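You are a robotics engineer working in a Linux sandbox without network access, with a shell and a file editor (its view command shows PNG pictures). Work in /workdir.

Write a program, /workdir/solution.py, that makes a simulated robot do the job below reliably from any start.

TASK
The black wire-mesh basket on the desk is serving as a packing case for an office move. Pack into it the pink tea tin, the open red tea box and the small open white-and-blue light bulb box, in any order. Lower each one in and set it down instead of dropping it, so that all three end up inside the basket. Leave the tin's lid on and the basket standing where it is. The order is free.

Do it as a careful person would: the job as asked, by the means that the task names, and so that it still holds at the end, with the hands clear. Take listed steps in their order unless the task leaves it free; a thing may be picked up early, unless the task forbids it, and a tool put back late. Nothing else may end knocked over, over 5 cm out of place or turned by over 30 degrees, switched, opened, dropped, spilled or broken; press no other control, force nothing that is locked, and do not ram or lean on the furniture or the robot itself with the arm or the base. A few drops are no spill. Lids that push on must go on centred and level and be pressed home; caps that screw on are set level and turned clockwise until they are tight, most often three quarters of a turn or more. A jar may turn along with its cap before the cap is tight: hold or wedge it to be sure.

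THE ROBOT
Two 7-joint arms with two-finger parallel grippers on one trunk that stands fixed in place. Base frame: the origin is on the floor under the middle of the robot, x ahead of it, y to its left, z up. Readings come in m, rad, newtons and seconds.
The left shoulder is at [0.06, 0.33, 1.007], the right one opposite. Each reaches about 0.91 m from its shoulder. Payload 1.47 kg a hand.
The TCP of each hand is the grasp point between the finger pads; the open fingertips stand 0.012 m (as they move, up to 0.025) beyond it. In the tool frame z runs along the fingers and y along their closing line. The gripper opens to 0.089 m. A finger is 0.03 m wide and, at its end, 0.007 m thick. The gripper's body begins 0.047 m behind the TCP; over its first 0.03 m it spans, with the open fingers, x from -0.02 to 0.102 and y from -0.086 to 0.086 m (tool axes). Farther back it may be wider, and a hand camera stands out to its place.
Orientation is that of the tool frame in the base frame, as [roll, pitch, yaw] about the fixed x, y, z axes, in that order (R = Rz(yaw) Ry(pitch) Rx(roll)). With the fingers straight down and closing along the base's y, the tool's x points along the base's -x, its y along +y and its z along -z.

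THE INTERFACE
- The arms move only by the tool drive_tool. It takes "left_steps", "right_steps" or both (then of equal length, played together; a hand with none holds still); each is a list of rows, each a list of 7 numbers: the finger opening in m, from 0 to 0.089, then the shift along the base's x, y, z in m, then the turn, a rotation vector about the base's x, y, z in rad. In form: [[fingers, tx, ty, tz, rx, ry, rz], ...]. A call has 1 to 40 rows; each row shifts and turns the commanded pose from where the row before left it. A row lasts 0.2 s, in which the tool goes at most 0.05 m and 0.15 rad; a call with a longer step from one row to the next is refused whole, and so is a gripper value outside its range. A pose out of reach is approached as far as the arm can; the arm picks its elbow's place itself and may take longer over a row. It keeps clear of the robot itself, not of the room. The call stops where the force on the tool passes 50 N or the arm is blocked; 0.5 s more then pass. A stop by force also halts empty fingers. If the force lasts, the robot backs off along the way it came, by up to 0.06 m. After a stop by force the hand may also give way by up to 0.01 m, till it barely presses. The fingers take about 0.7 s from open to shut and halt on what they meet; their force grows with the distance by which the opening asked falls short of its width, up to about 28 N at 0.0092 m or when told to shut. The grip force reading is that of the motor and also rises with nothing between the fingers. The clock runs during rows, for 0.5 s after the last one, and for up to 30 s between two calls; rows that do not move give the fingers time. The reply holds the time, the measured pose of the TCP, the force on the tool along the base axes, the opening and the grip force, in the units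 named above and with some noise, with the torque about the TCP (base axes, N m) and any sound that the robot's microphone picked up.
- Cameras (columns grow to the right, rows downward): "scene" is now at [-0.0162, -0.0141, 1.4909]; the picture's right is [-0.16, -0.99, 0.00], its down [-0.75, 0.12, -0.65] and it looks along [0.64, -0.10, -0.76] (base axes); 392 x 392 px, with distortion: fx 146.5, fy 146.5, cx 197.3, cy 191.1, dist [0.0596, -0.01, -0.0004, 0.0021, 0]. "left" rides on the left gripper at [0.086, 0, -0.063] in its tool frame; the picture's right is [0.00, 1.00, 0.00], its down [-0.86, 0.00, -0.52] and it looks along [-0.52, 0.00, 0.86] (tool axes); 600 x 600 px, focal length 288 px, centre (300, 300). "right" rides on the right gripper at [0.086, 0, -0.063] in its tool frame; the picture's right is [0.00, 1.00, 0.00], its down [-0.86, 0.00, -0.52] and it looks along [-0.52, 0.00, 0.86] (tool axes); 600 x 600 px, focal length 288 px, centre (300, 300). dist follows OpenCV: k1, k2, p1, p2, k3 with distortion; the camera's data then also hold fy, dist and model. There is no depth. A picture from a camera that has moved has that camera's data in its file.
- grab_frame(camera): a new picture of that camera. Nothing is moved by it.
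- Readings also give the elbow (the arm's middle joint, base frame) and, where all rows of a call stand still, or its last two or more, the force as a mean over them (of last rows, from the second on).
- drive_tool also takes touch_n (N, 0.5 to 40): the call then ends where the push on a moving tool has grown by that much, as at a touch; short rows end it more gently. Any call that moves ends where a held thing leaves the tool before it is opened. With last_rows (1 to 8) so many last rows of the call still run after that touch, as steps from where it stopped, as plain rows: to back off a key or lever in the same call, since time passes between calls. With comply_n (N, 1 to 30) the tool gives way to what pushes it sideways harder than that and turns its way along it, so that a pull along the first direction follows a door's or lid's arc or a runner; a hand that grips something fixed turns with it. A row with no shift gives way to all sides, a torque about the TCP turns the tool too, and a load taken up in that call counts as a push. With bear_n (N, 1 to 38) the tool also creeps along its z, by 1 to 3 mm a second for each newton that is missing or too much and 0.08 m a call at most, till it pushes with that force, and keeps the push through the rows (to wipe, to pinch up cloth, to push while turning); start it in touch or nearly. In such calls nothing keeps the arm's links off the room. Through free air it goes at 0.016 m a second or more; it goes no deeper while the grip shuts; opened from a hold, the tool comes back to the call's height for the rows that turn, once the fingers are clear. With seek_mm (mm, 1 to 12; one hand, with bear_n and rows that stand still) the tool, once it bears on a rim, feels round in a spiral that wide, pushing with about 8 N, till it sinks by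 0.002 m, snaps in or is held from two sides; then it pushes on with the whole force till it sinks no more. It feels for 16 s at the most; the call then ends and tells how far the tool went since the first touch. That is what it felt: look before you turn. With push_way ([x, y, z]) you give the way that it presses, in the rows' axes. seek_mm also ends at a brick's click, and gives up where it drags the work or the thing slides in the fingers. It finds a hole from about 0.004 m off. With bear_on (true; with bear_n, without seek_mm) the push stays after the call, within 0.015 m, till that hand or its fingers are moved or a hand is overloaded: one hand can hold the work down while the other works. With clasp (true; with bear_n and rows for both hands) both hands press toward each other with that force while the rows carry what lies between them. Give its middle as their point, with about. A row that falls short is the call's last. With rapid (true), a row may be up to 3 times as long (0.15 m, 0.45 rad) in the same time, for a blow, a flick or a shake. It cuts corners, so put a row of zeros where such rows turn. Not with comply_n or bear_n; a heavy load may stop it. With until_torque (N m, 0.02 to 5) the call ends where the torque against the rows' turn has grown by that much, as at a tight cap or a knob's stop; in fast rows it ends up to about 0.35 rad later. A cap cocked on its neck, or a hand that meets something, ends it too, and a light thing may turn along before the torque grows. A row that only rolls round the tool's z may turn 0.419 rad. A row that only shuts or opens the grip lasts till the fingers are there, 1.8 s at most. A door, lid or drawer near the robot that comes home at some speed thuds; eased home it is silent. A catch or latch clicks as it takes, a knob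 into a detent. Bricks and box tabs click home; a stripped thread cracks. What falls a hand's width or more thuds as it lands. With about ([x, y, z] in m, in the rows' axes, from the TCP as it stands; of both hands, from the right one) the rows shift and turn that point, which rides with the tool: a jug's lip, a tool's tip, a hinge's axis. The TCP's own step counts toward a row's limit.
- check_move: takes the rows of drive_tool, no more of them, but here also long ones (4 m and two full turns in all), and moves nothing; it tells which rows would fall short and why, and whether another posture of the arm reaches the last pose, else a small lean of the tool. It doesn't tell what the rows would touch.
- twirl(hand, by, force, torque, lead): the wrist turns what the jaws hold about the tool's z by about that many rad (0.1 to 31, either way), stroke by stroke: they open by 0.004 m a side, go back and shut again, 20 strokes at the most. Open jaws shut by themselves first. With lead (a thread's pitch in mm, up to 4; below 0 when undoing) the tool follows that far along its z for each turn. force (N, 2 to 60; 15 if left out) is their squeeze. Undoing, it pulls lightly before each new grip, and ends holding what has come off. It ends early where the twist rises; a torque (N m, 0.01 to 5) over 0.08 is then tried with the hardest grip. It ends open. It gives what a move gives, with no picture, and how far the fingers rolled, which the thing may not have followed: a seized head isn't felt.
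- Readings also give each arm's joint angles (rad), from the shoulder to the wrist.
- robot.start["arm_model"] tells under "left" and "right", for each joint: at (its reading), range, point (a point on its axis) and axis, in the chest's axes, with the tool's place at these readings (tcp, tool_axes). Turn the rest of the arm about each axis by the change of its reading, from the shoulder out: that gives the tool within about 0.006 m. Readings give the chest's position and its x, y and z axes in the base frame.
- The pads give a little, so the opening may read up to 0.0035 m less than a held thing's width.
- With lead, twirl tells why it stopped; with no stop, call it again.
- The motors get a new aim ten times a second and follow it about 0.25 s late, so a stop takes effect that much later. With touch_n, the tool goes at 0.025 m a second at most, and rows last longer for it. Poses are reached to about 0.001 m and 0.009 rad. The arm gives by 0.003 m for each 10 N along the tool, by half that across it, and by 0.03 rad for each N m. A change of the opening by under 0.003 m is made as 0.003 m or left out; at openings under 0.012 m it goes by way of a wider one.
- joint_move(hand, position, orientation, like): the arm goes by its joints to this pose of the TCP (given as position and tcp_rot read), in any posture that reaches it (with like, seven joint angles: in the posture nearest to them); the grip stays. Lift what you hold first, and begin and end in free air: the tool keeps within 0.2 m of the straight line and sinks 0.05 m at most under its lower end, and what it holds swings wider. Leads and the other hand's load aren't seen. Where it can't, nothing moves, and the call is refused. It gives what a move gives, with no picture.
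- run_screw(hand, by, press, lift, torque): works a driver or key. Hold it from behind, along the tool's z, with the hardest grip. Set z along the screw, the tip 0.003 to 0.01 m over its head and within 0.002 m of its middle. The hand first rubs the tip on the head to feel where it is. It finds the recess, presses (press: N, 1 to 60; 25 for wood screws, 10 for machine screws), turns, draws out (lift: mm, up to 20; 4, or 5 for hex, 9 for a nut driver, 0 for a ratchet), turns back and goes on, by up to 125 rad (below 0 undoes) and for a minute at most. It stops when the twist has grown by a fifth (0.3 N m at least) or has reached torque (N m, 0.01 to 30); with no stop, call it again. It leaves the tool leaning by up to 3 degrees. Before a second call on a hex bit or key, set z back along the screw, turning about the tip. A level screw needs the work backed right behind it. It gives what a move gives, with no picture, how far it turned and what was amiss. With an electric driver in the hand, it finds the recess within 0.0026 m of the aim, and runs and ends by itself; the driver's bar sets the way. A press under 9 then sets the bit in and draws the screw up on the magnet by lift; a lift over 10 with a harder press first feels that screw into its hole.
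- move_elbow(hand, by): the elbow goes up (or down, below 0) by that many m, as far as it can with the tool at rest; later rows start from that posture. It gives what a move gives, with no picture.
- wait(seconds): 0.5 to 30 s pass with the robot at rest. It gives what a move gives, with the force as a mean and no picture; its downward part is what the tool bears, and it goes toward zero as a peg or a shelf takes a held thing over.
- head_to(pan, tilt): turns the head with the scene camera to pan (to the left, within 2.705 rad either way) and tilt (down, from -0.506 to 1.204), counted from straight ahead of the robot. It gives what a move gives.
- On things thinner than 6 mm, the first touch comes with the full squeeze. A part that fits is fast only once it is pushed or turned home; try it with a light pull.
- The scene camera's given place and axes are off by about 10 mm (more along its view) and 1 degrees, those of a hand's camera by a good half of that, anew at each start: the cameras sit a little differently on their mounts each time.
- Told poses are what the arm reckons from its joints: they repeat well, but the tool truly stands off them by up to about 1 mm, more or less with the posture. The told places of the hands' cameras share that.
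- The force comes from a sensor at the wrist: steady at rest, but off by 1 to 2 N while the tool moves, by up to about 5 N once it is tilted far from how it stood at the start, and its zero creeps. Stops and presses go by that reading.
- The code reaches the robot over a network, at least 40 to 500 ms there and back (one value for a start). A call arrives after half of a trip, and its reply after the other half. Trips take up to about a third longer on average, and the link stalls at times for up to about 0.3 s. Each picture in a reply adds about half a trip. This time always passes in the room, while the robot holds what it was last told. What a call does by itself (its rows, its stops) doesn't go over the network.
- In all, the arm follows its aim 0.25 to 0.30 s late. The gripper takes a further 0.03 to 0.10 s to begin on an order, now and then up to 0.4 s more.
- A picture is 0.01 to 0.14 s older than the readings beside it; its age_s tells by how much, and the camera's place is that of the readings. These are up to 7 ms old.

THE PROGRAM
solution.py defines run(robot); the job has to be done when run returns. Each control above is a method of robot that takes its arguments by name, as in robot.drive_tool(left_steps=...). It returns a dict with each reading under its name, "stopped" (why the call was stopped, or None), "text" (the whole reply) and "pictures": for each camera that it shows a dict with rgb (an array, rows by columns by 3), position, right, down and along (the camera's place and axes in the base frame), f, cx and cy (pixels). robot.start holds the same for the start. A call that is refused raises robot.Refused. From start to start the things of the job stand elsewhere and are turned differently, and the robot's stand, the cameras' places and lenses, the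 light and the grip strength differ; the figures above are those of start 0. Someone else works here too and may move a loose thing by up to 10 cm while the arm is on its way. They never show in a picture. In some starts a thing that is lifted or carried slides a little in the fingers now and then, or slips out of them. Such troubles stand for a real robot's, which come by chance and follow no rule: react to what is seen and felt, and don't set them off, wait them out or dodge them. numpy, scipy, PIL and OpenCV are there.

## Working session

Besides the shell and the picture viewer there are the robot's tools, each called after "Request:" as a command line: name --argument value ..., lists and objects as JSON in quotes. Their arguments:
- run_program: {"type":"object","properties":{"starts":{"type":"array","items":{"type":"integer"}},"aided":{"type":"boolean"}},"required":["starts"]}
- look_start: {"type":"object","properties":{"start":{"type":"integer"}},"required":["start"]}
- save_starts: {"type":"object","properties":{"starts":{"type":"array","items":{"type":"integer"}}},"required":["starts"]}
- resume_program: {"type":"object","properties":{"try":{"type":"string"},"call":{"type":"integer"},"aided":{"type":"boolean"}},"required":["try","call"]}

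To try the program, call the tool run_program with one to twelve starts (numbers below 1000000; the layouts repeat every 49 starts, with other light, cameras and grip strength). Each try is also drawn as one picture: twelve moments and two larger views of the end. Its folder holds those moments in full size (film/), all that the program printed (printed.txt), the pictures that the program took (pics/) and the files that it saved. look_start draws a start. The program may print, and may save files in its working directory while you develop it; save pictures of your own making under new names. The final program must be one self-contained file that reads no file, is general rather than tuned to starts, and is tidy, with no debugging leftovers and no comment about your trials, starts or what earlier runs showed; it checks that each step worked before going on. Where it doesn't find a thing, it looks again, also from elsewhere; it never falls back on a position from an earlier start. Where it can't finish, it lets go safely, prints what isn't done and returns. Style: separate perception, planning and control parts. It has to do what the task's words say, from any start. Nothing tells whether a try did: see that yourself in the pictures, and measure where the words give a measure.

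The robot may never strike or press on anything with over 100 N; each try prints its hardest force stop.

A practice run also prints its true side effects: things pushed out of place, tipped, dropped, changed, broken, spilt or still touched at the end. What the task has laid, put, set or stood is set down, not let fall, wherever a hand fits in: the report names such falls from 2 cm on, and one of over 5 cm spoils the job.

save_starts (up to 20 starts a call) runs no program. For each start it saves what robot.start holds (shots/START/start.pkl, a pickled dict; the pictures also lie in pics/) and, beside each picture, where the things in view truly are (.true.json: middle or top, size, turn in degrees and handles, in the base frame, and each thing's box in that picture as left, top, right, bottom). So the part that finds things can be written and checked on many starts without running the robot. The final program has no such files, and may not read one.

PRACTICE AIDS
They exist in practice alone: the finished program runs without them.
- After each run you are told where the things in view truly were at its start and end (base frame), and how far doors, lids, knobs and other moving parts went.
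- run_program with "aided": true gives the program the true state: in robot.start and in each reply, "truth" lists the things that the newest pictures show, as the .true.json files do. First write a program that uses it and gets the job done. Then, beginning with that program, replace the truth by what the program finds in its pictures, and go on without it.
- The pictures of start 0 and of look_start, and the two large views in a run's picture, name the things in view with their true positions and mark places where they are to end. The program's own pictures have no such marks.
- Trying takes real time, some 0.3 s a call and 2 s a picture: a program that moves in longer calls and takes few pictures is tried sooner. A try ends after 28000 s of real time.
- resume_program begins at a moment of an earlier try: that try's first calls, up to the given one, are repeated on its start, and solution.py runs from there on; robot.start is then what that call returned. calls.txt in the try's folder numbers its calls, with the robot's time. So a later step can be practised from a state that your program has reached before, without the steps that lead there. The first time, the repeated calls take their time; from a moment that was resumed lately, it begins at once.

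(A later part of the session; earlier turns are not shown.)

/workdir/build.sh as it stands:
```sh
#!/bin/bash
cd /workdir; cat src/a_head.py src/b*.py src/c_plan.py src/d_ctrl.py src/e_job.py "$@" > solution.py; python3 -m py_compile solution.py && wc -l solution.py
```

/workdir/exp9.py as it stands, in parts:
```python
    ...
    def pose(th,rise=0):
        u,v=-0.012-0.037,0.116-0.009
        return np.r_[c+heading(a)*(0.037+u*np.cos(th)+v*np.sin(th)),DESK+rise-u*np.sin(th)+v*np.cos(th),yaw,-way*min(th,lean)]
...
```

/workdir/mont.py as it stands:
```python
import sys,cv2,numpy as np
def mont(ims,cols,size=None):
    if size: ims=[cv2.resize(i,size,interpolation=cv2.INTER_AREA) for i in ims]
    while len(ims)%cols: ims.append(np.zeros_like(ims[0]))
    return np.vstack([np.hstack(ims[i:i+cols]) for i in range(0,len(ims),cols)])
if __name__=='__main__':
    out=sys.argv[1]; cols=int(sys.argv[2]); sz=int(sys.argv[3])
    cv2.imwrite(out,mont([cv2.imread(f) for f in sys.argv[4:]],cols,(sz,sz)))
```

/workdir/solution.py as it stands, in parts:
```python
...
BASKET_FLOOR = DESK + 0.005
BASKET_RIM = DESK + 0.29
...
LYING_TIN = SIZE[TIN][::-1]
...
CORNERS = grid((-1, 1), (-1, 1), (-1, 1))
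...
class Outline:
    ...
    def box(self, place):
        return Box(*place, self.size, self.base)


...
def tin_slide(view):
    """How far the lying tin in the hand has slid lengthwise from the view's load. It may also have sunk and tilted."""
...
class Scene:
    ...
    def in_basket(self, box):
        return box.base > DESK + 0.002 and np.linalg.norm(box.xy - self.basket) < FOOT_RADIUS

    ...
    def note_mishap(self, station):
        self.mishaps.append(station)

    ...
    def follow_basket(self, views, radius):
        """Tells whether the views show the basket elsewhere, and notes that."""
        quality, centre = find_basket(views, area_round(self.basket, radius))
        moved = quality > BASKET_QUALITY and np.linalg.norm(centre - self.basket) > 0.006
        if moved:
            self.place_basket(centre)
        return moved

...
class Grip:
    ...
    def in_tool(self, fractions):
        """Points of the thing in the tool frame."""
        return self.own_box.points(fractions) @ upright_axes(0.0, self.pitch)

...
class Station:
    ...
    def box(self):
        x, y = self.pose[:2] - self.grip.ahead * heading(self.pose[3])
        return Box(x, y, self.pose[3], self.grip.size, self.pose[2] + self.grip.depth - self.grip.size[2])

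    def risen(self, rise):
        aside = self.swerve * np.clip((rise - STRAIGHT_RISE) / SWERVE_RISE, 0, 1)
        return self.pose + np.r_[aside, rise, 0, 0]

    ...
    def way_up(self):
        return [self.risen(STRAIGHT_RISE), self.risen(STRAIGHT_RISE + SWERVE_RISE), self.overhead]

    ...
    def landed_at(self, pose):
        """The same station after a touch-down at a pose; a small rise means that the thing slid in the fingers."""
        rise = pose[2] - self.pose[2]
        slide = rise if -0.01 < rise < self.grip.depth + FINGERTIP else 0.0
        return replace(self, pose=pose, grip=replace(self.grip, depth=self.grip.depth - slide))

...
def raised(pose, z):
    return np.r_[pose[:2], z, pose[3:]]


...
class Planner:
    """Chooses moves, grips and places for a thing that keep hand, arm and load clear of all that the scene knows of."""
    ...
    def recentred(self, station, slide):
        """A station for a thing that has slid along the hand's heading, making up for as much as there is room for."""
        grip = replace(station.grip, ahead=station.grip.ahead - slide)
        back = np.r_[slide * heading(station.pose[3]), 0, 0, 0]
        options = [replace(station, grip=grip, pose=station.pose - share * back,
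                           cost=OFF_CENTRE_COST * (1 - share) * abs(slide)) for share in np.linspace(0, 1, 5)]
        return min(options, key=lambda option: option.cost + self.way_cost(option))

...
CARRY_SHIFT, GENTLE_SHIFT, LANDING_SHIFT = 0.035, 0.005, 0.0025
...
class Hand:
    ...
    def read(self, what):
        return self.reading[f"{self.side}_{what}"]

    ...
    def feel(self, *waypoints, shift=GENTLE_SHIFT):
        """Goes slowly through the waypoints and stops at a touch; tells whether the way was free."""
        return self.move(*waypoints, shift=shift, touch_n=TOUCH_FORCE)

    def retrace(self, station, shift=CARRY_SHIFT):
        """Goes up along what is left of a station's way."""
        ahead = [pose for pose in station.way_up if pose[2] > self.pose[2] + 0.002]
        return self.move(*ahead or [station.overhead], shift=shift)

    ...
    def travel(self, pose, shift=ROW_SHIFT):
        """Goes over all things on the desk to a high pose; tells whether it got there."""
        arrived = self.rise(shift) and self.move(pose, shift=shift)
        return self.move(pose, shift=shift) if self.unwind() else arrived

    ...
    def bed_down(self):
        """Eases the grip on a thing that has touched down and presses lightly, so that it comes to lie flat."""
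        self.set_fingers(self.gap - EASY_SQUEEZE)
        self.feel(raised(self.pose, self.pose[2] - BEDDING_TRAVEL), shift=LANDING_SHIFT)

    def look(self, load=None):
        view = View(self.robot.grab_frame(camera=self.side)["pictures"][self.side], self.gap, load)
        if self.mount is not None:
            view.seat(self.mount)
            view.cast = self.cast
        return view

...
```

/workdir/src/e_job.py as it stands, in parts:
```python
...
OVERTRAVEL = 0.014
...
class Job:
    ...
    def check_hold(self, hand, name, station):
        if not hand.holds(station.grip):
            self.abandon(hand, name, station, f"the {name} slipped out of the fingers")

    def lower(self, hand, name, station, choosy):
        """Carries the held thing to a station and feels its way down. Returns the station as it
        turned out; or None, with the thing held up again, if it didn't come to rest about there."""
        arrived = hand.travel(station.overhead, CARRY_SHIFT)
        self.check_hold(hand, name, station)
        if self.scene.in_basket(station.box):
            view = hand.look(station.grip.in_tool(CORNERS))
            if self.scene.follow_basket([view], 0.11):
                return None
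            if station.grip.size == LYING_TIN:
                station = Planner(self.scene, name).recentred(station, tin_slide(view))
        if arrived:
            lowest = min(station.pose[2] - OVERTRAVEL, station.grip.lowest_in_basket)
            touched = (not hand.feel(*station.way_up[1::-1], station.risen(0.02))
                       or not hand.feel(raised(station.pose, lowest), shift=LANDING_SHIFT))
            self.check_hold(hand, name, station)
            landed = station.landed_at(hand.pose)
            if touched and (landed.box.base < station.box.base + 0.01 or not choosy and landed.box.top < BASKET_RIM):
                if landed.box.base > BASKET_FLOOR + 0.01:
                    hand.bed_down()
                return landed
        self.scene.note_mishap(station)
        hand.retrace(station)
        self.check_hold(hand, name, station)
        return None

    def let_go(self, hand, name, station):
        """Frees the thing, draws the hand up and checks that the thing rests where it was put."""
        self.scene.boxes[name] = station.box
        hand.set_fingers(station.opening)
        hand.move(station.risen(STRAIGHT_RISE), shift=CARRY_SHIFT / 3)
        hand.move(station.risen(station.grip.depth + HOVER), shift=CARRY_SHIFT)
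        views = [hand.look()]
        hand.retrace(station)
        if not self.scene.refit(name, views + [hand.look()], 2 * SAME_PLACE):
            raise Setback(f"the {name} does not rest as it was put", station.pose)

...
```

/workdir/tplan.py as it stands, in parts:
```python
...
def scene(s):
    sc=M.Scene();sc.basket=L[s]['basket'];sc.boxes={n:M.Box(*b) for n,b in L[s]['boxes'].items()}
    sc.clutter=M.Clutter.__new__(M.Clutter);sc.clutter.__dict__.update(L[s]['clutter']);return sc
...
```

```bash
cd /workdir && python3 - <<'E'
s=open('src/e_job.py').read()
a=s.index('    def lower(self'); b=s.index('    def let_go(self')
new='''    def touch_down(self, hand, name, station, choosy):
        """Feels its way down to a station and beds the held thing on what is packed there.
        Returns the station as it turned out, or None if the thing didn't come to rest about there."""
        lowest = min(station.pose[2] - OVERTRAVEL, station.grip.lowest_in_basket)
        touched = (not hand.feel(*station.way_up[1::-1], station.risen(0.02))
                   or not hand.feel(raised(station.pose, lowest), shift=LANDING_SHIFT))
        self.check_hold(hand, name, station)
        landed = station.landed_at(hand.pose)
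        low_enough = landed.box.base < station.box.base + 0.01 or (not choosy and landed.box.top < BASKET_RIM)
        if not (touched and low_enough):
            return None
        if landed.box.base > BASKET_FLOOR + 0.01:
            hand.bed_down()
        return landed

    def lower(self, hand, name, station, choosy):
        """Carries the held thing to a station, checks its aim from over the basket, and touches down.
        Returns the station as it turned out; or None, with the thing held up again."""
        arrived = hand.travel(station.overhead, CARRY_SHIFT)
        self.check_hold(hand, name, station)
        if self.scene.in_basket(station.box):
            view = hand.look(station.grip.in_tool(CORNERS))
            if self.scene.follow_basket([view], 0.11):
                return None
            if station.grip.size == LYING_TIN:
                station = Planner(self.scene, name).recentred(station, tin_slide(view))
        landed = self.touch_down(hand, name, station, choosy) if arrived else None
        if not landed:
            self.scene.note_mishap(station)
            hand.retrace(station)
            self.check_hold(hand, name, station)
        return landed

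'''
open('src/e_job.py','w').write(s[:a]+new+s[b:])
E
./build.sh && python3 tunused.py; grep -n -i -E "debug|trial|start [0-9]|truth|open\(|pickle|TODO" solution.py; grep -n "print(" solution.py; python3 -m pyflakes solution.py 2>&1 | head; awk 'BEGIN{b=0}{if($0==""){b++}else{if(b>2)print "blank run before line",NR;b=0}}' solution.py; cp solution.py old/solution_final_candidate.py
```

```text
1594 solution.py
unused []
attrs set()
long []
266:        def misfit(trial, tolerance):
268:                view.seat(trial)
276:            return np.r_[np.sign(errors) * np.sqrt(np.log1p(errors ** 2)), trial / 0.01]
389:            trials = place + stride * steps
390:            place = trials[np.argmax(self.support(evidences, trials, max(stride, 0.001), 10))]
1580:                print(f"Looking again: {setback}.")
1588:                print(f"Not done: the {name} is not seen in the basket.")
python3.13: No module named pyflakes
blank run before line 107
```

```bash
cd /workdir && python3 - <<'E'
import re
s=open('src/a_head.py').read(); open('src/a_head.py','w').write(s.rstrip('\n')+'\n')
for f in ('src/b1_view.py','src/b2_fit.py'):
    s=open(f).read(); assert 'guess' not in s
    open(f,'w').write(re.sub(r'\btrial\b','guess',re.sub(r'\btrials\b','guesses',s)))
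E
./build.sh && python3 tunused.py; sed -n 98,110p solution.py; awk 'BEGIN{b=0}{if($0==""){b++}else{if(b>2)print "blank run before line",NR;b=0}}' solution.py; cp solution.py old/solution_final_candidate.py; md5sum solution.py
```

```text
1593 solution.py
unused []
attrs set()
long []
        """Signed distance of points from the surface."""
        excess = np.abs((points - self.middle) @ self.axes) - np.array(self.size) / 2
        return np.linalg.norm(np.maximum(excess, 0), axis=-1) + np.minimum(excess.max(-1), 0)


CORNERS = grid((-1, 1), (-1, 1), (-1, 1))


# =============================================================================
# Perception
# =============================================================================

DESK_AREA = ((0.30, 1.15), (-1.0, 1.0))
184828030026091b94a67bf25a6b770d  solution.py
```

Request:
run_program --starts '[667,668,669,670,671,672,673,674,675,676,686,687]'

```text
start 667: the program ran to its end; ended at 374 s after 158 calls; force stops 0; side effects: none; picture: runs/044_start667/film.png
truly, at the start (base frame, m): tea tin middle [0.682, -0.384, 0.806], turned -49.0 degrees; waste paper basket middle [0.667, 0.128, 0.895], turned -99.0 degrees; tea box middle [0.509, -0.353, 0.789], turned 10.0 degrees; light bulb box middle [0.612, 0.341, 0.809], turned -61.0 degrees
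truly, at the end (base frame, m): tea tin middle [0.668, 0.128, 0.909], turned -179.0 degrees; waste paper basket middle [0.667, 0.128, 0.895], turned -99.0 degrees; tea box middle [0.668, 0.126, 0.987], turned -89.0 degrees; light bulb box middle [0.667, 0.13, 0.813], turned -180.0 degrees
truly, parts that move: camera card door turns from 0 (shut) to 110 (open) degrees: 0 at the start, 0 to 0 on the way, 0 at the end; shutter button slides from 0 (shut) to 2 (open) mm: -0 at the start, -0 to -0 on the way, -0 at the end; camera view key slides from 0 (shut) to 1 (open) mm: -0 at the start, -0 to -0 on the way, -0 at the end; camera thumb wheel turns from 0 (shut) to 360 (open) degrees: -0 at the start, -0 to -0 on the way, -0 at the end; touchpad slides from 0 (shut) to 1 (open) mm: -0 at the start, -0 to -0 on the way, -0 at the end; menu key slides from 0 (shut) to 1 (open) mm: -0 at the start, -0 to -0 on the way, -0 at the end; alt key slides from 0 (shut) to 1 (open) mm: -0 at the start, -0 to -0 on the way, -0 at the end; function key slides from 0 (shut) to 1 (open) mm: -0 at the start, -0 to -0 on the way, -0 at the end
Looking again: the tea tin slipped out of the fingers.

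start 668: the program ran to its end; ended at 258 s after 110 calls; force stops 0; side effects: none; picture: runs/044_start668/film.png
truly, at the start (base frame, m): tea tin middle [0.564, -0.279, 0.806], turned -105.0 degrees; waste paper basket middle [0.517, 0.047, 0.895], turned -166.0 degrees; tea box middle [0.429, -0.211, 0.789], turned -1.0 degrees; light bulb box middle [0.435, 0.466, 0.809], turned 5.0 degrees
truly, at the end (base frame, m): tea tin middle [0.518, 0.049, 0.912], turned -115.0 degrees; waste paper basket middle [0.517, 0.047, 0.895], turned -166.0 degrees; tea box middle [0.519, 0.048, 0.987], turned 1.0 degrees; light bulb box middle [0.518, 0.047, 0.813], turned 91.0 degrees
truly, parts that move: camera card door turns from 0 (shut) to 110 (open) degrees: 0 at the start, 0 to 0 on the way, 0 at the end; shutter button slides from 0 (shut) to 2 (open) mm: -0 at the start, -0 to -0 on the way, -0 at the end; camera view key slides from 0 (shut) to 1 (open) mm: -0 at the start, -0 to -0 on the way, -0 at the end; camera thumb wheel turns from 0 (shut) to 360 (open) degrees: -0 at the start, -0 to -0 on the way, -0 at the end; camera erase key slides from 0 (shut) to 1 (open) mm: -0 at the start, -0 to -0 on the way, -0 at the end; touchpad slides from 0 (shut) to 1 (open) mm: -0 at the start, -0 to -0 on the way, -0 at the end; space bar slides from 0 (shut) to 1 (open) mm: -0 at the start, -0 to -0 on the way, -0 at the end; second alt key slides from 0 (shut) to 1 (open) mm: -0 at the start, -0 to -0 on the way, -0 at the end
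Looking again: the light bulb box is not where it was.

start 669: the program ran to its end; ended at 252 s after 110 calls; force stops 0; side effects: none; picture: runs/044_start669/film.png
truly, at the start (base frame, m): tea tin middle [0.588, -0.142, 0.806], turned 106.0 degrees; waste paper basket middle [0.504, 0.168, 0.895], turned -13.0 degrees; tea box middle [0.426, -0.025, 0.789], turned 2.0 degrees; light bulb box middle [0.636, 0.521, 0.809], turned -130.0 degrees
truly, at the end (base frame, m): tea tin middle [0.503, 0.167, 0.909], turned -16.0 degrees; waste paper basket middle [0.504, 0.168, 0.895], turned -13.0 degrees; tea box middle [0.505, 0.166, 0.987], turned 0.0 degrees; light bulb box middle [0.504, 0.166, 0.813], turned -90.0 degrees
truly, parts that move: camera card door turns from 0 (shut) to 110 (open) degrees: 0 at the start, 0 to 0 on the way, 0 at the end; camera thumb wheel turns from 0 (shut) to 360 (open) degrees: -0 at the start, -0 to -0 on the way, -0 at the end; shutter button slides from 0 (shut) to 2 (open) mm: -0 at the start, -0 to -0 on the way, -0 at the end; camera power dial turns from 0 (shut) to 60 (open) degrees: 0 at the start, 0 to 0 on the way, 0 at the end; top pedestal drawer slides from 0 (shut) to 455 (open) mm: 0 at the start, 0 to 0 on the way, 0 at the end; touchpad slides from 0 (shut) to 1 (open) mm: -0 at the start, -0 to -0 on the way, -0 at the end; alt key slides from 0 (shut) to 1 (open) mm: -0 at the start, -0 to -0 on the way, -0 at the end; menu key slides from 0 (shut) to 1 (open) mm: -0 at the start, -0 to -0 on the way, -0 at the end
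Looking again: the light bulb box is not where it was.

start 670: the program ran to its end; ended at 250 s after 110 calls; force stops 0; side effects: none; picture: runs/044_start670/film.png
truly, at the start (base frame, m): tea tin middle [0.587, -0.337, 0.806], turned -145.0 degrees; waste paper basket middle [0.605, 0.05, 0.895], turned -81.0 degrees; tea box middle [0.428, -0.333, 0.789], turned 123.0 degrees; light bulb box middle [0.573, 0.435, 0.809], turned -82.0 degrees
truly, at the end (base frame, m): tea tin middle [0.606, 0.048, 0.909], turned 0.0 degrees; waste paper basket middle [0.605, 0.05, 0.895], turned -81.0 degrees; tea box middle [0.607, 0.045, 0.987], turned -89.0 degrees; light bulb box middle [0.607, 0.049, 0.813], turned 1.0 degrees
truly, parts that move: shutter button slides from 0 (shut) to 2 (open) mm: -0 at the start, -0 to -0 on the way, -0 at the end; camera card door turns from 0 (shut) to 110 (open) degrees: 0 at the start, 0 to 0 on the way, 0 at the end; camera view key slides from 0 (shut) to 1 (open) mm: -0 at the start, -0 to -0 on the way, -0 at the end; camera thumb wheel turns from 0 (shut) to 360 (open) degrees: -0 at the start, -0 to -0 on the way, -0 at the end; touchpad slides from 0 (shut) to 1 (open) mm: -0 at the start, -0 to -0 on the way, -0 at the end; top pedestal drawer slides from 0 (shut) to 455 (open) mm: 0 at the start, 0 to 0 on the way, 0 at the end; space bar slides from 0 (shut) to 1 (open) mm: -0 at the start, -0 to -0 on the way, -0 at the end; alt key slides from 0 (shut) to 1 (open) mm: -0 at the start, -0 to -0 on the way, -0 at the end
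Looking again: the light bulb box is not where it was.

start 671: the program ran to its end; ended at 242 s after 99 calls; force stops 0; side effects: none; picture: runs/044_start671/film.png
truly, at the start (base frame, m): tea tin middle [0.584, 0.023, 0.806], turned 17.0 degrees; waste paper basket middle [0.582, 0.353, 0.895], turned -98.0 degrees; tea box middle [0.5, -0.191, 0.789], turned 129.0 degrees; light bulb box middle [0.583, 0.581, 0.809], turned -141.0 degrees
truly, at the end (base frame, m): tea tin middle [0.579, 0.353, 0.912], turned 121.0 degrees; waste paper basket middle [0.582, 0.353, 0.895], turned -98.0 degrees; tea box middle [0.579, 0.357, 0.988], turned 121.0 degrees; light bulb box middle [0.583, 0.354, 0.813], turned 30.0 degrees
truly, parts that move: shutter button slides from 0 (shut) to 2 (open) mm: -0 at the start, -0 to -0 on the way, -0 at the end; camera card door turns from 0 (shut) to 110 (open) degrees: 0 at the start, 0 to 0 on the way, 0 at the end; camera thumb wheel turns from 0 (shut) to 360 (open) degrees: -0 at the start, -0 to -0 on the way, -0 at the end; camera power dial turns from 0 (shut) to 60 (open) degrees: 0 at the start, 0 to 0 on the way, 0 at the end; top pedestal drawer slides from 0 (shut) to 455 (open) mm: 0 at the start, 0 to 0 on the way, 0 at the end; touchpad slides from 0 (shut) to 1 (open) mm: -0 at the start, -0 to -0 on the way, -0 at the end; space bar slides from 0 (shut) to 1 (open) mm: -0 at the start, -0 to -0 on the way, -0 at the end; second control key slides from 0 (shut) to 1 (open) mm: -0 at the start, -0 to -0 on the way, -0 at the end

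start 672: the program ran to its end; ended at 264 s after 117 calls; force stops 0; side effects: none; picture: runs/044_start672/film.png
truly, at the start (base frame, m): tea tin middle [0.535, -0.547, 0.806], turned -166.0 degrees; waste paper basket middle [0.506, -0.052, 0.895], turned -80.0 degrees; tea box middle [0.427, -0.335, 0.789], turned -143.0 degrees; light bulb box middle [0.591, 0.155, 0.809], turned -12.0 degrees
truly, at the end (base frame, m): tea tin middle [0.517, -0.047, 0.912], turned 27.0 degrees; waste paper basket middle [0.506, -0.052, 0.895], turned -80.0 degrees; tea box middle [0.519, -0.047, 0.99], turned -63.0 degrees; light bulb box middle [0.516, -0.047, 0.813], turned 120.0 degrees
truly, parts that move: touchpad slides from 0 (shut) to 1 (open) mm: -0 at the start, -0 to -0 on the way, -0 at the end; control key slides from 0 (shut) to 1 (open) mm: -0 at the start, -0 to -0 on the way, -0 at the end; function key slides from 0 (shut) to 1 (open) mm: -0 at the start, -0 to -0 on the way, -0 at the end; menu key slides from 0 (shut) to 1 (open) mm: -0 at the start, -0 to -0 on the way, -0 at the end; space bar slides from 0 (shut) to 1 (open) mm: -0 at the start, -0 to -0 on the way, -0 at the end; second alt key slides from 0 (shut) to 1 (open) mm: -0 at the start, -0 to -0 on the way, -0 at the end; second control key slides from 0 (shut) to 1 (open) mm: -0 at the start, -0 to -0 on the way, -0 at the end; left arrow key slides from 0 (shut) to 1 (open) mm: -0 at the start, -0 to -0 on the way, -0 at the end
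Looking again: the tea box slipped out of the fingers.

start 673: the program ran to its end; ended at 303 s after 132 calls; force stops 0; side effects: none; picture: runs/044_start673/film.png
truly, at the start (base frame, m): tea tin middle [0.669, -0.136, 0.806], turned -10.0 degrees; waste paper basket middle [0.648, 0.075, 0.895], turned 170.0 degrees; tea box middle [0.522, -0.264, 0.789], turned 169.0 degrees; light bulb box middle [0.486, 0.384, 0.809], turned 94.0 degrees
truly, at the end (base frame, m): waste paper basket middle [0.648, 0.075, 0.895], turned 170.0 degrees; tea box middle [0.649, 0.076, 0.99], turned -180.0 degrees; light bulb box middle [0.649, 0.076, 0.813], turned 180.0 degrees
truly, parts that move: camera card door turns from 0 (shut) to 110 (open) degrees: 0 at the start, 0 to 0 on the way, 0 at the end; shutter button slides from 0 (shut) to 2 (open) mm: -0 at the start, -0 to -0 on the way, -0 at the end; camera view key slides from 0 (shut) to 1 (open) mm: -0 at the start, -0 to -0 on the way, -0 at the end; camera thumb wheel turns from 0 (shut) to 360 (open) degrees: -0 at the start, -0 to -0 on the way, -0 at the end; touchpad slides from 0 (shut) to 1 (open) mm: -0 at the start, -0 to -0 on the way, -0 at the end; alt key slides from 0 (shut) to 1 (open) mm: -0 at the start, -0 to -0 on the way, -0 at the end; menu key slides from 0 (shut) to 1 (open) mm: -0 at the start, -0 to -0 on the way, -0 at the end; function key slides from 0 (shut) to 1 (open) mm: -0 at the start, -0 to -0 on the way, -0 at the end
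Looking again: the tea box is not where it was.

start 674: the program ran to its end; ended at 367 s after 178 calls; force stops 0; side effects: none; picture: runs/044_start674/film.png
truly, at the start (base frame, m): tea tin middle [0.511, -0.396, 0.806], turned -21.0 degrees; waste paper basket middle [0.55, 0.099, 0.895], turned -155.0 degrees; tea box middle [0.493, -0.216, 0.789], turned 146.0 degrees; light bulb box middle [0.56, 0.331, 0.809], turned -22.0 degrees
truly, at the end (base frame, m): tea tin middle [0.549, 0.1, 0.909], turned 90.0 degrees; waste paper basket middle [0.55, 0.099, 0.895], turned -155.0 degrees; tea box middle [0.546, 0.1, 0.987], turned -179.0 degrees; light bulb box middle [0.552, 0.101, 0.813], turned 90.0 degrees
truly, parts that move: camera card door turns from 0 (shut) to 110 (open) degrees: 0 at the start, 0 to 0 on the way, 0 at the end; shutter button slides from 0 (shut) to 2 (open) mm: -0 at the start, -0 to -0 on the way, -0 at the end; camera view key slides from 0 (shut) to 1 (open) mm: -0 at the start, -0 to -0 on the way, -0 at the end; camera thumb wheel turns from 0 (shut) to 360 (open) degrees: -0 at the start, -0 to -0 on the way, -0 at the end; touchpad slides from 0 (shut) to 1 (open) mm: -0 at the start, -0 to -0 on the way, -0 at the end; function key slides from 0 (shut) to 1 (open) mm: -0 at the start, -0 to -0 on the way, -0 at the end; menu key slides from 0 (shut) to 1 (open) mm: -0 at the start, -0 to -0 on the way, -0 at the end; control key slides from 0 (shut) to 1 (open) mm: -0 at the start, -0 to -0 on the way, -0 at the end
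Looking again: the tea box slipped out of the fingers.
Looking again: the tea box slipped out of the fingers.
Looking again: the tea box slipped out of the fingers.
Looking again: the tea box slipped out of the fingers.
Looking again: the tea box is not where it was.

start 675: the program ran to its end; ended at 220 s after 100 calls; force stops 0; side effects: none; picture: runs/044_start675/film.png
truly, at the start (base frame, m): tea tin middle [0.539, -0.416, 0.806], turned 138.0 degrees; waste paper basket middle [0.586, 0.018, 0.895], turned 98.0 degrees; tea box middle [0.68, -0.219, 0.789], turned 158.0 degrees; light bulb box middle [0.544, 0.227, 0.809], turned -94.0 degrees
truly, at the end (base frame, m): tea tin middle [0.588, 0.018, 0.909], turned 0.0 degrees; waste paper basket middle [0.586, 0.018, 0.895], turned 98.0 degrees; tea box middle [0.588, 0.017, 0.987], turned -90.0 degrees; light bulb box middle [0.587, 0.018, 0.813], turned -180.0 degrees
truly, parts that move: touchpad slides from 0 (shut) to 1 (open) mm: -0 at the start, -0 to -0 on the way, -0 at the end; menu mouse button slides from 0 (shut) to 1 (open) mm: -0 at the start, -0 to -0 on the way, -0 at the end; scroll wheel turns from 0 (shut) to 360 (open) degrees: -0 at the start, -0 to -0 on the way, -0 at the end; main mouse button slides from 0 (shut) to 1 (open) mm: -0 at the start, -0 to -0 on the way, -0 at the end; left arrow key slides from 0 (shut) to 1 (open) mm: -0 at the start, -0 to -0 on the way, -0 at the end; second alt key slides from 0 (shut) to 1 (open) mm: -0 at the start, -0 to -0 on the way, -0 at the end; second control key slides from 0 (shut) to 1 (open) mm: -0 at the start, -0 to -0 on the way, -0 at the end; space bar slides from 0 (shut) to 1 (open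) mm: -0 at the start, -0 to -0 on the way, -0 at the end

start 676: the program ran to its end; ended at 280 s after 117 calls; force stops 0; side effects: none; picture: runs/044_start676/film.png
truly, at the start (base frame, m): tea tin middle [0.626, -0.485, 0.806], turned -13.0 degrees; waste paper basket middle [0.59, -0.217, 0.895], turned 83.0 degrees; tea box middle [0.519, -0.495, 0.789], turned -100.0 degrees; light bulb box middle [0.534, 0.207, 0.809], turned -65.0 degrees
truly, at the end (base frame, m): tea tin middle [0.593, -0.22, 0.909], turned 179.0 degrees; waste paper basket middle [0.59, -0.217, 0.895], turned 83.0 degrees; tea box middle [0.594, -0.221, 0.987], turned -91.0 degrees; light bulb box middle [0.591, -0.218, 0.813], turned -179.0 degrees
truly, parts that move: touchpad slides from 0 (shut) to 1 (open) mm: -0 at the start, -0 to -0 on the way, -0 at the end; main mouse button slides from 0 (shut) to 1 (open) mm: -0 at the start, -0 to -0 on the way, -0 at the end; menu mouse button slides from 0 (shut) to 1 (open) mm: -0 at the start, -0 to -0 on the way, -0 at the end; scroll wheel turns from 0 (shut) to 360 (open) degrees: -0 at the start, -0 to -0 on the way, -0 at the end; right arrow key slides from 0 (shut) to 1 (open) mm: -0 at the start, -0 to -0 on the way, -0 at the end; down arrow key slides from 0 (shut) to 1 (open) mm: -0 at the start, -0 to -0 on the way, -0 at the end; end key slides from 0 (shut) to 1 (open) mm: -0 at the start, -0 to -0 on the way, -0 at the end; night mode button slides from 0 (shut) to 1 (open) mm: -0 at the start, -0 to -0 on the way, -0 at the end

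start 686: the program ran to its end; ended at 250 s after 114 calls; force stops 0; side effects: none; picture: runs/044_start686/film.png
truly, at the start (base frame, m): tea tin middle [0.581, -0.492, 0.806], turned -144.0 degrees; waste paper basket middle [0.534, -0.084, 0.895], turned 32.0 degrees; tea box middle [0.425, -0.493, 0.789], turned -155.0 degrees; light bulb box middle [0.468, 0.305, 0.809], turned 107.0 degrees
truly, at the end (base frame, m): tea tin middle [0.542, -0.084, 0.912], turned -62.0 degrees; waste paper basket middle [0.534, -0.084, 0.895], turned 32.0 degrees; tea box middle [0.543, -0.081, 0.99], turned -61.0 degrees; light bulb box middle [0.542, -0.081, 0.813], turned -60.0 degrees
truly, parts that move: touchpad slides from 0 (shut) to 1 (open) mm: -0 at the start, -0 to -0 on the way, -0 at the end; main mouse button slides from 0 (shut) to 1 (open) mm: -0 at the start, -0 to -0 on the way, -0 at the end; scroll wheel turns from 0 (shut) to 360 (open) degrees: -0 at the start, -0 to -0 on the way, -0 at the end; menu mouse button slides from 0 (shut) to 1 (open) mm: -0 at the start, -0 to -0 on the way, -0 at the end; space bar slides from 0 (shut) to 1 (open) mm: -0 at the start, -0 to -0 on the way, -0 at the end; second control key slides from 0 (shut) to 1 (open) mm: -0 at the start, -0 to -0 on the way, -0 at the end; second alt key slides from 0 (shut) to 1 (open) mm: -0 at the start, -0 to -0 on the way, -0 at the end; second shift key slides from 0 (shut) to 1 (open) mm: -0 at the start, -0 to -0 on the way, -0 at the end
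Looking again: the tea box slipped out of the fingers.

start 687: the program ran to its end; ended at 297 s after 137 calls; force stops 0; side effects: none; picture: runs/044_start687/film.png
truly, at the start (base frame, m): tea tin middle [0.687, -0.078, 0.806], turned -39.0 degrees; waste paper basket middle [0.553, 0.233, 0.895], turned 122.0 degrees; tea box middle [0.542, -0.279, 0.789], turned 69.0 degrees; light bulb box middle [0.514, 0.538, 0.809], turned -66.0 degrees
truly, at the end (base frame, m): tea tin middle [0.55, 0.245, 0.909], turned 29.0 degrees; waste paper basket middle [0.553, 0.233, 0.895], turned 123.0 degrees; tea box middle [0.552, 0.246, 0.987], turned 88.0 degrees; light bulb box middle [0.553, 0.236, 0.813], turned 1.0 degrees
truly, parts that move: shutter button slides from 0 (shut) to 2 (open) mm: -0 at the start, -0 to -0 on the way, -0 at the end; camera view key slides from 0 (shut) to 1 (open) mm: -0 at the start, -0 to -0 on the way, -0 at the end; camera card door turns from 0 (shut) to 110 (open) degrees: 0 at the start, 0 to 0 on the way, 0 at the end; camera thumb wheel turns from 0 (shut) to 360 (open) degrees: -0 at the start, -0 to -0 on the way, -0 at the end; camera erase key slides from 0 (shut) to 1 (open) mm: -0 at the start, -0 to -0 on the way, -0 at the end; top pedestal drawer slides from 0 (shut) to 455 (open) mm: 0 at the start, 0 to 0 on the way, 0 at the end; control key slides from 0 (shut) to 1 (open) mm: -0 at the start, -0 to -0 on the way, -0 at the end; touchpad slides from 0 (shut) to 1 (open) mm: -0 at the start, -0 to -0 on the way, -0 at the end
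Looking again: the tea box slipped out of the fingers.
```

```bash
cd /workdir && ls runs/044_start673/pics/*.png | tail -8 | tr '\n' ' '; ls runs/044_start673/film | tr '\n' ' '; python3 mont.py viz/m673.png 3 400 $(ls runs/044_start673/pics/*.png | tail -3)
```

```text
runs/044_start673/pics/134_right.png runs/044_start673/pics/136_right.png runs/044_start673/pics/140_left.png runs/044_start673/pics/143_left.png runs/044_start673/pics/145_left.png runs/044_start673/pics/149_left.png runs/044_start673/pics/158_left.png runs/044_start673/pics/160_left.png 00_0s.png 01_20s.png 02_48s.png 03_67s.png 04_88s.png 05_109s.png 06_127s.png 07_152s.png 08_181s.png 09_218s.png 10_251s.png 11_303s.png 
```

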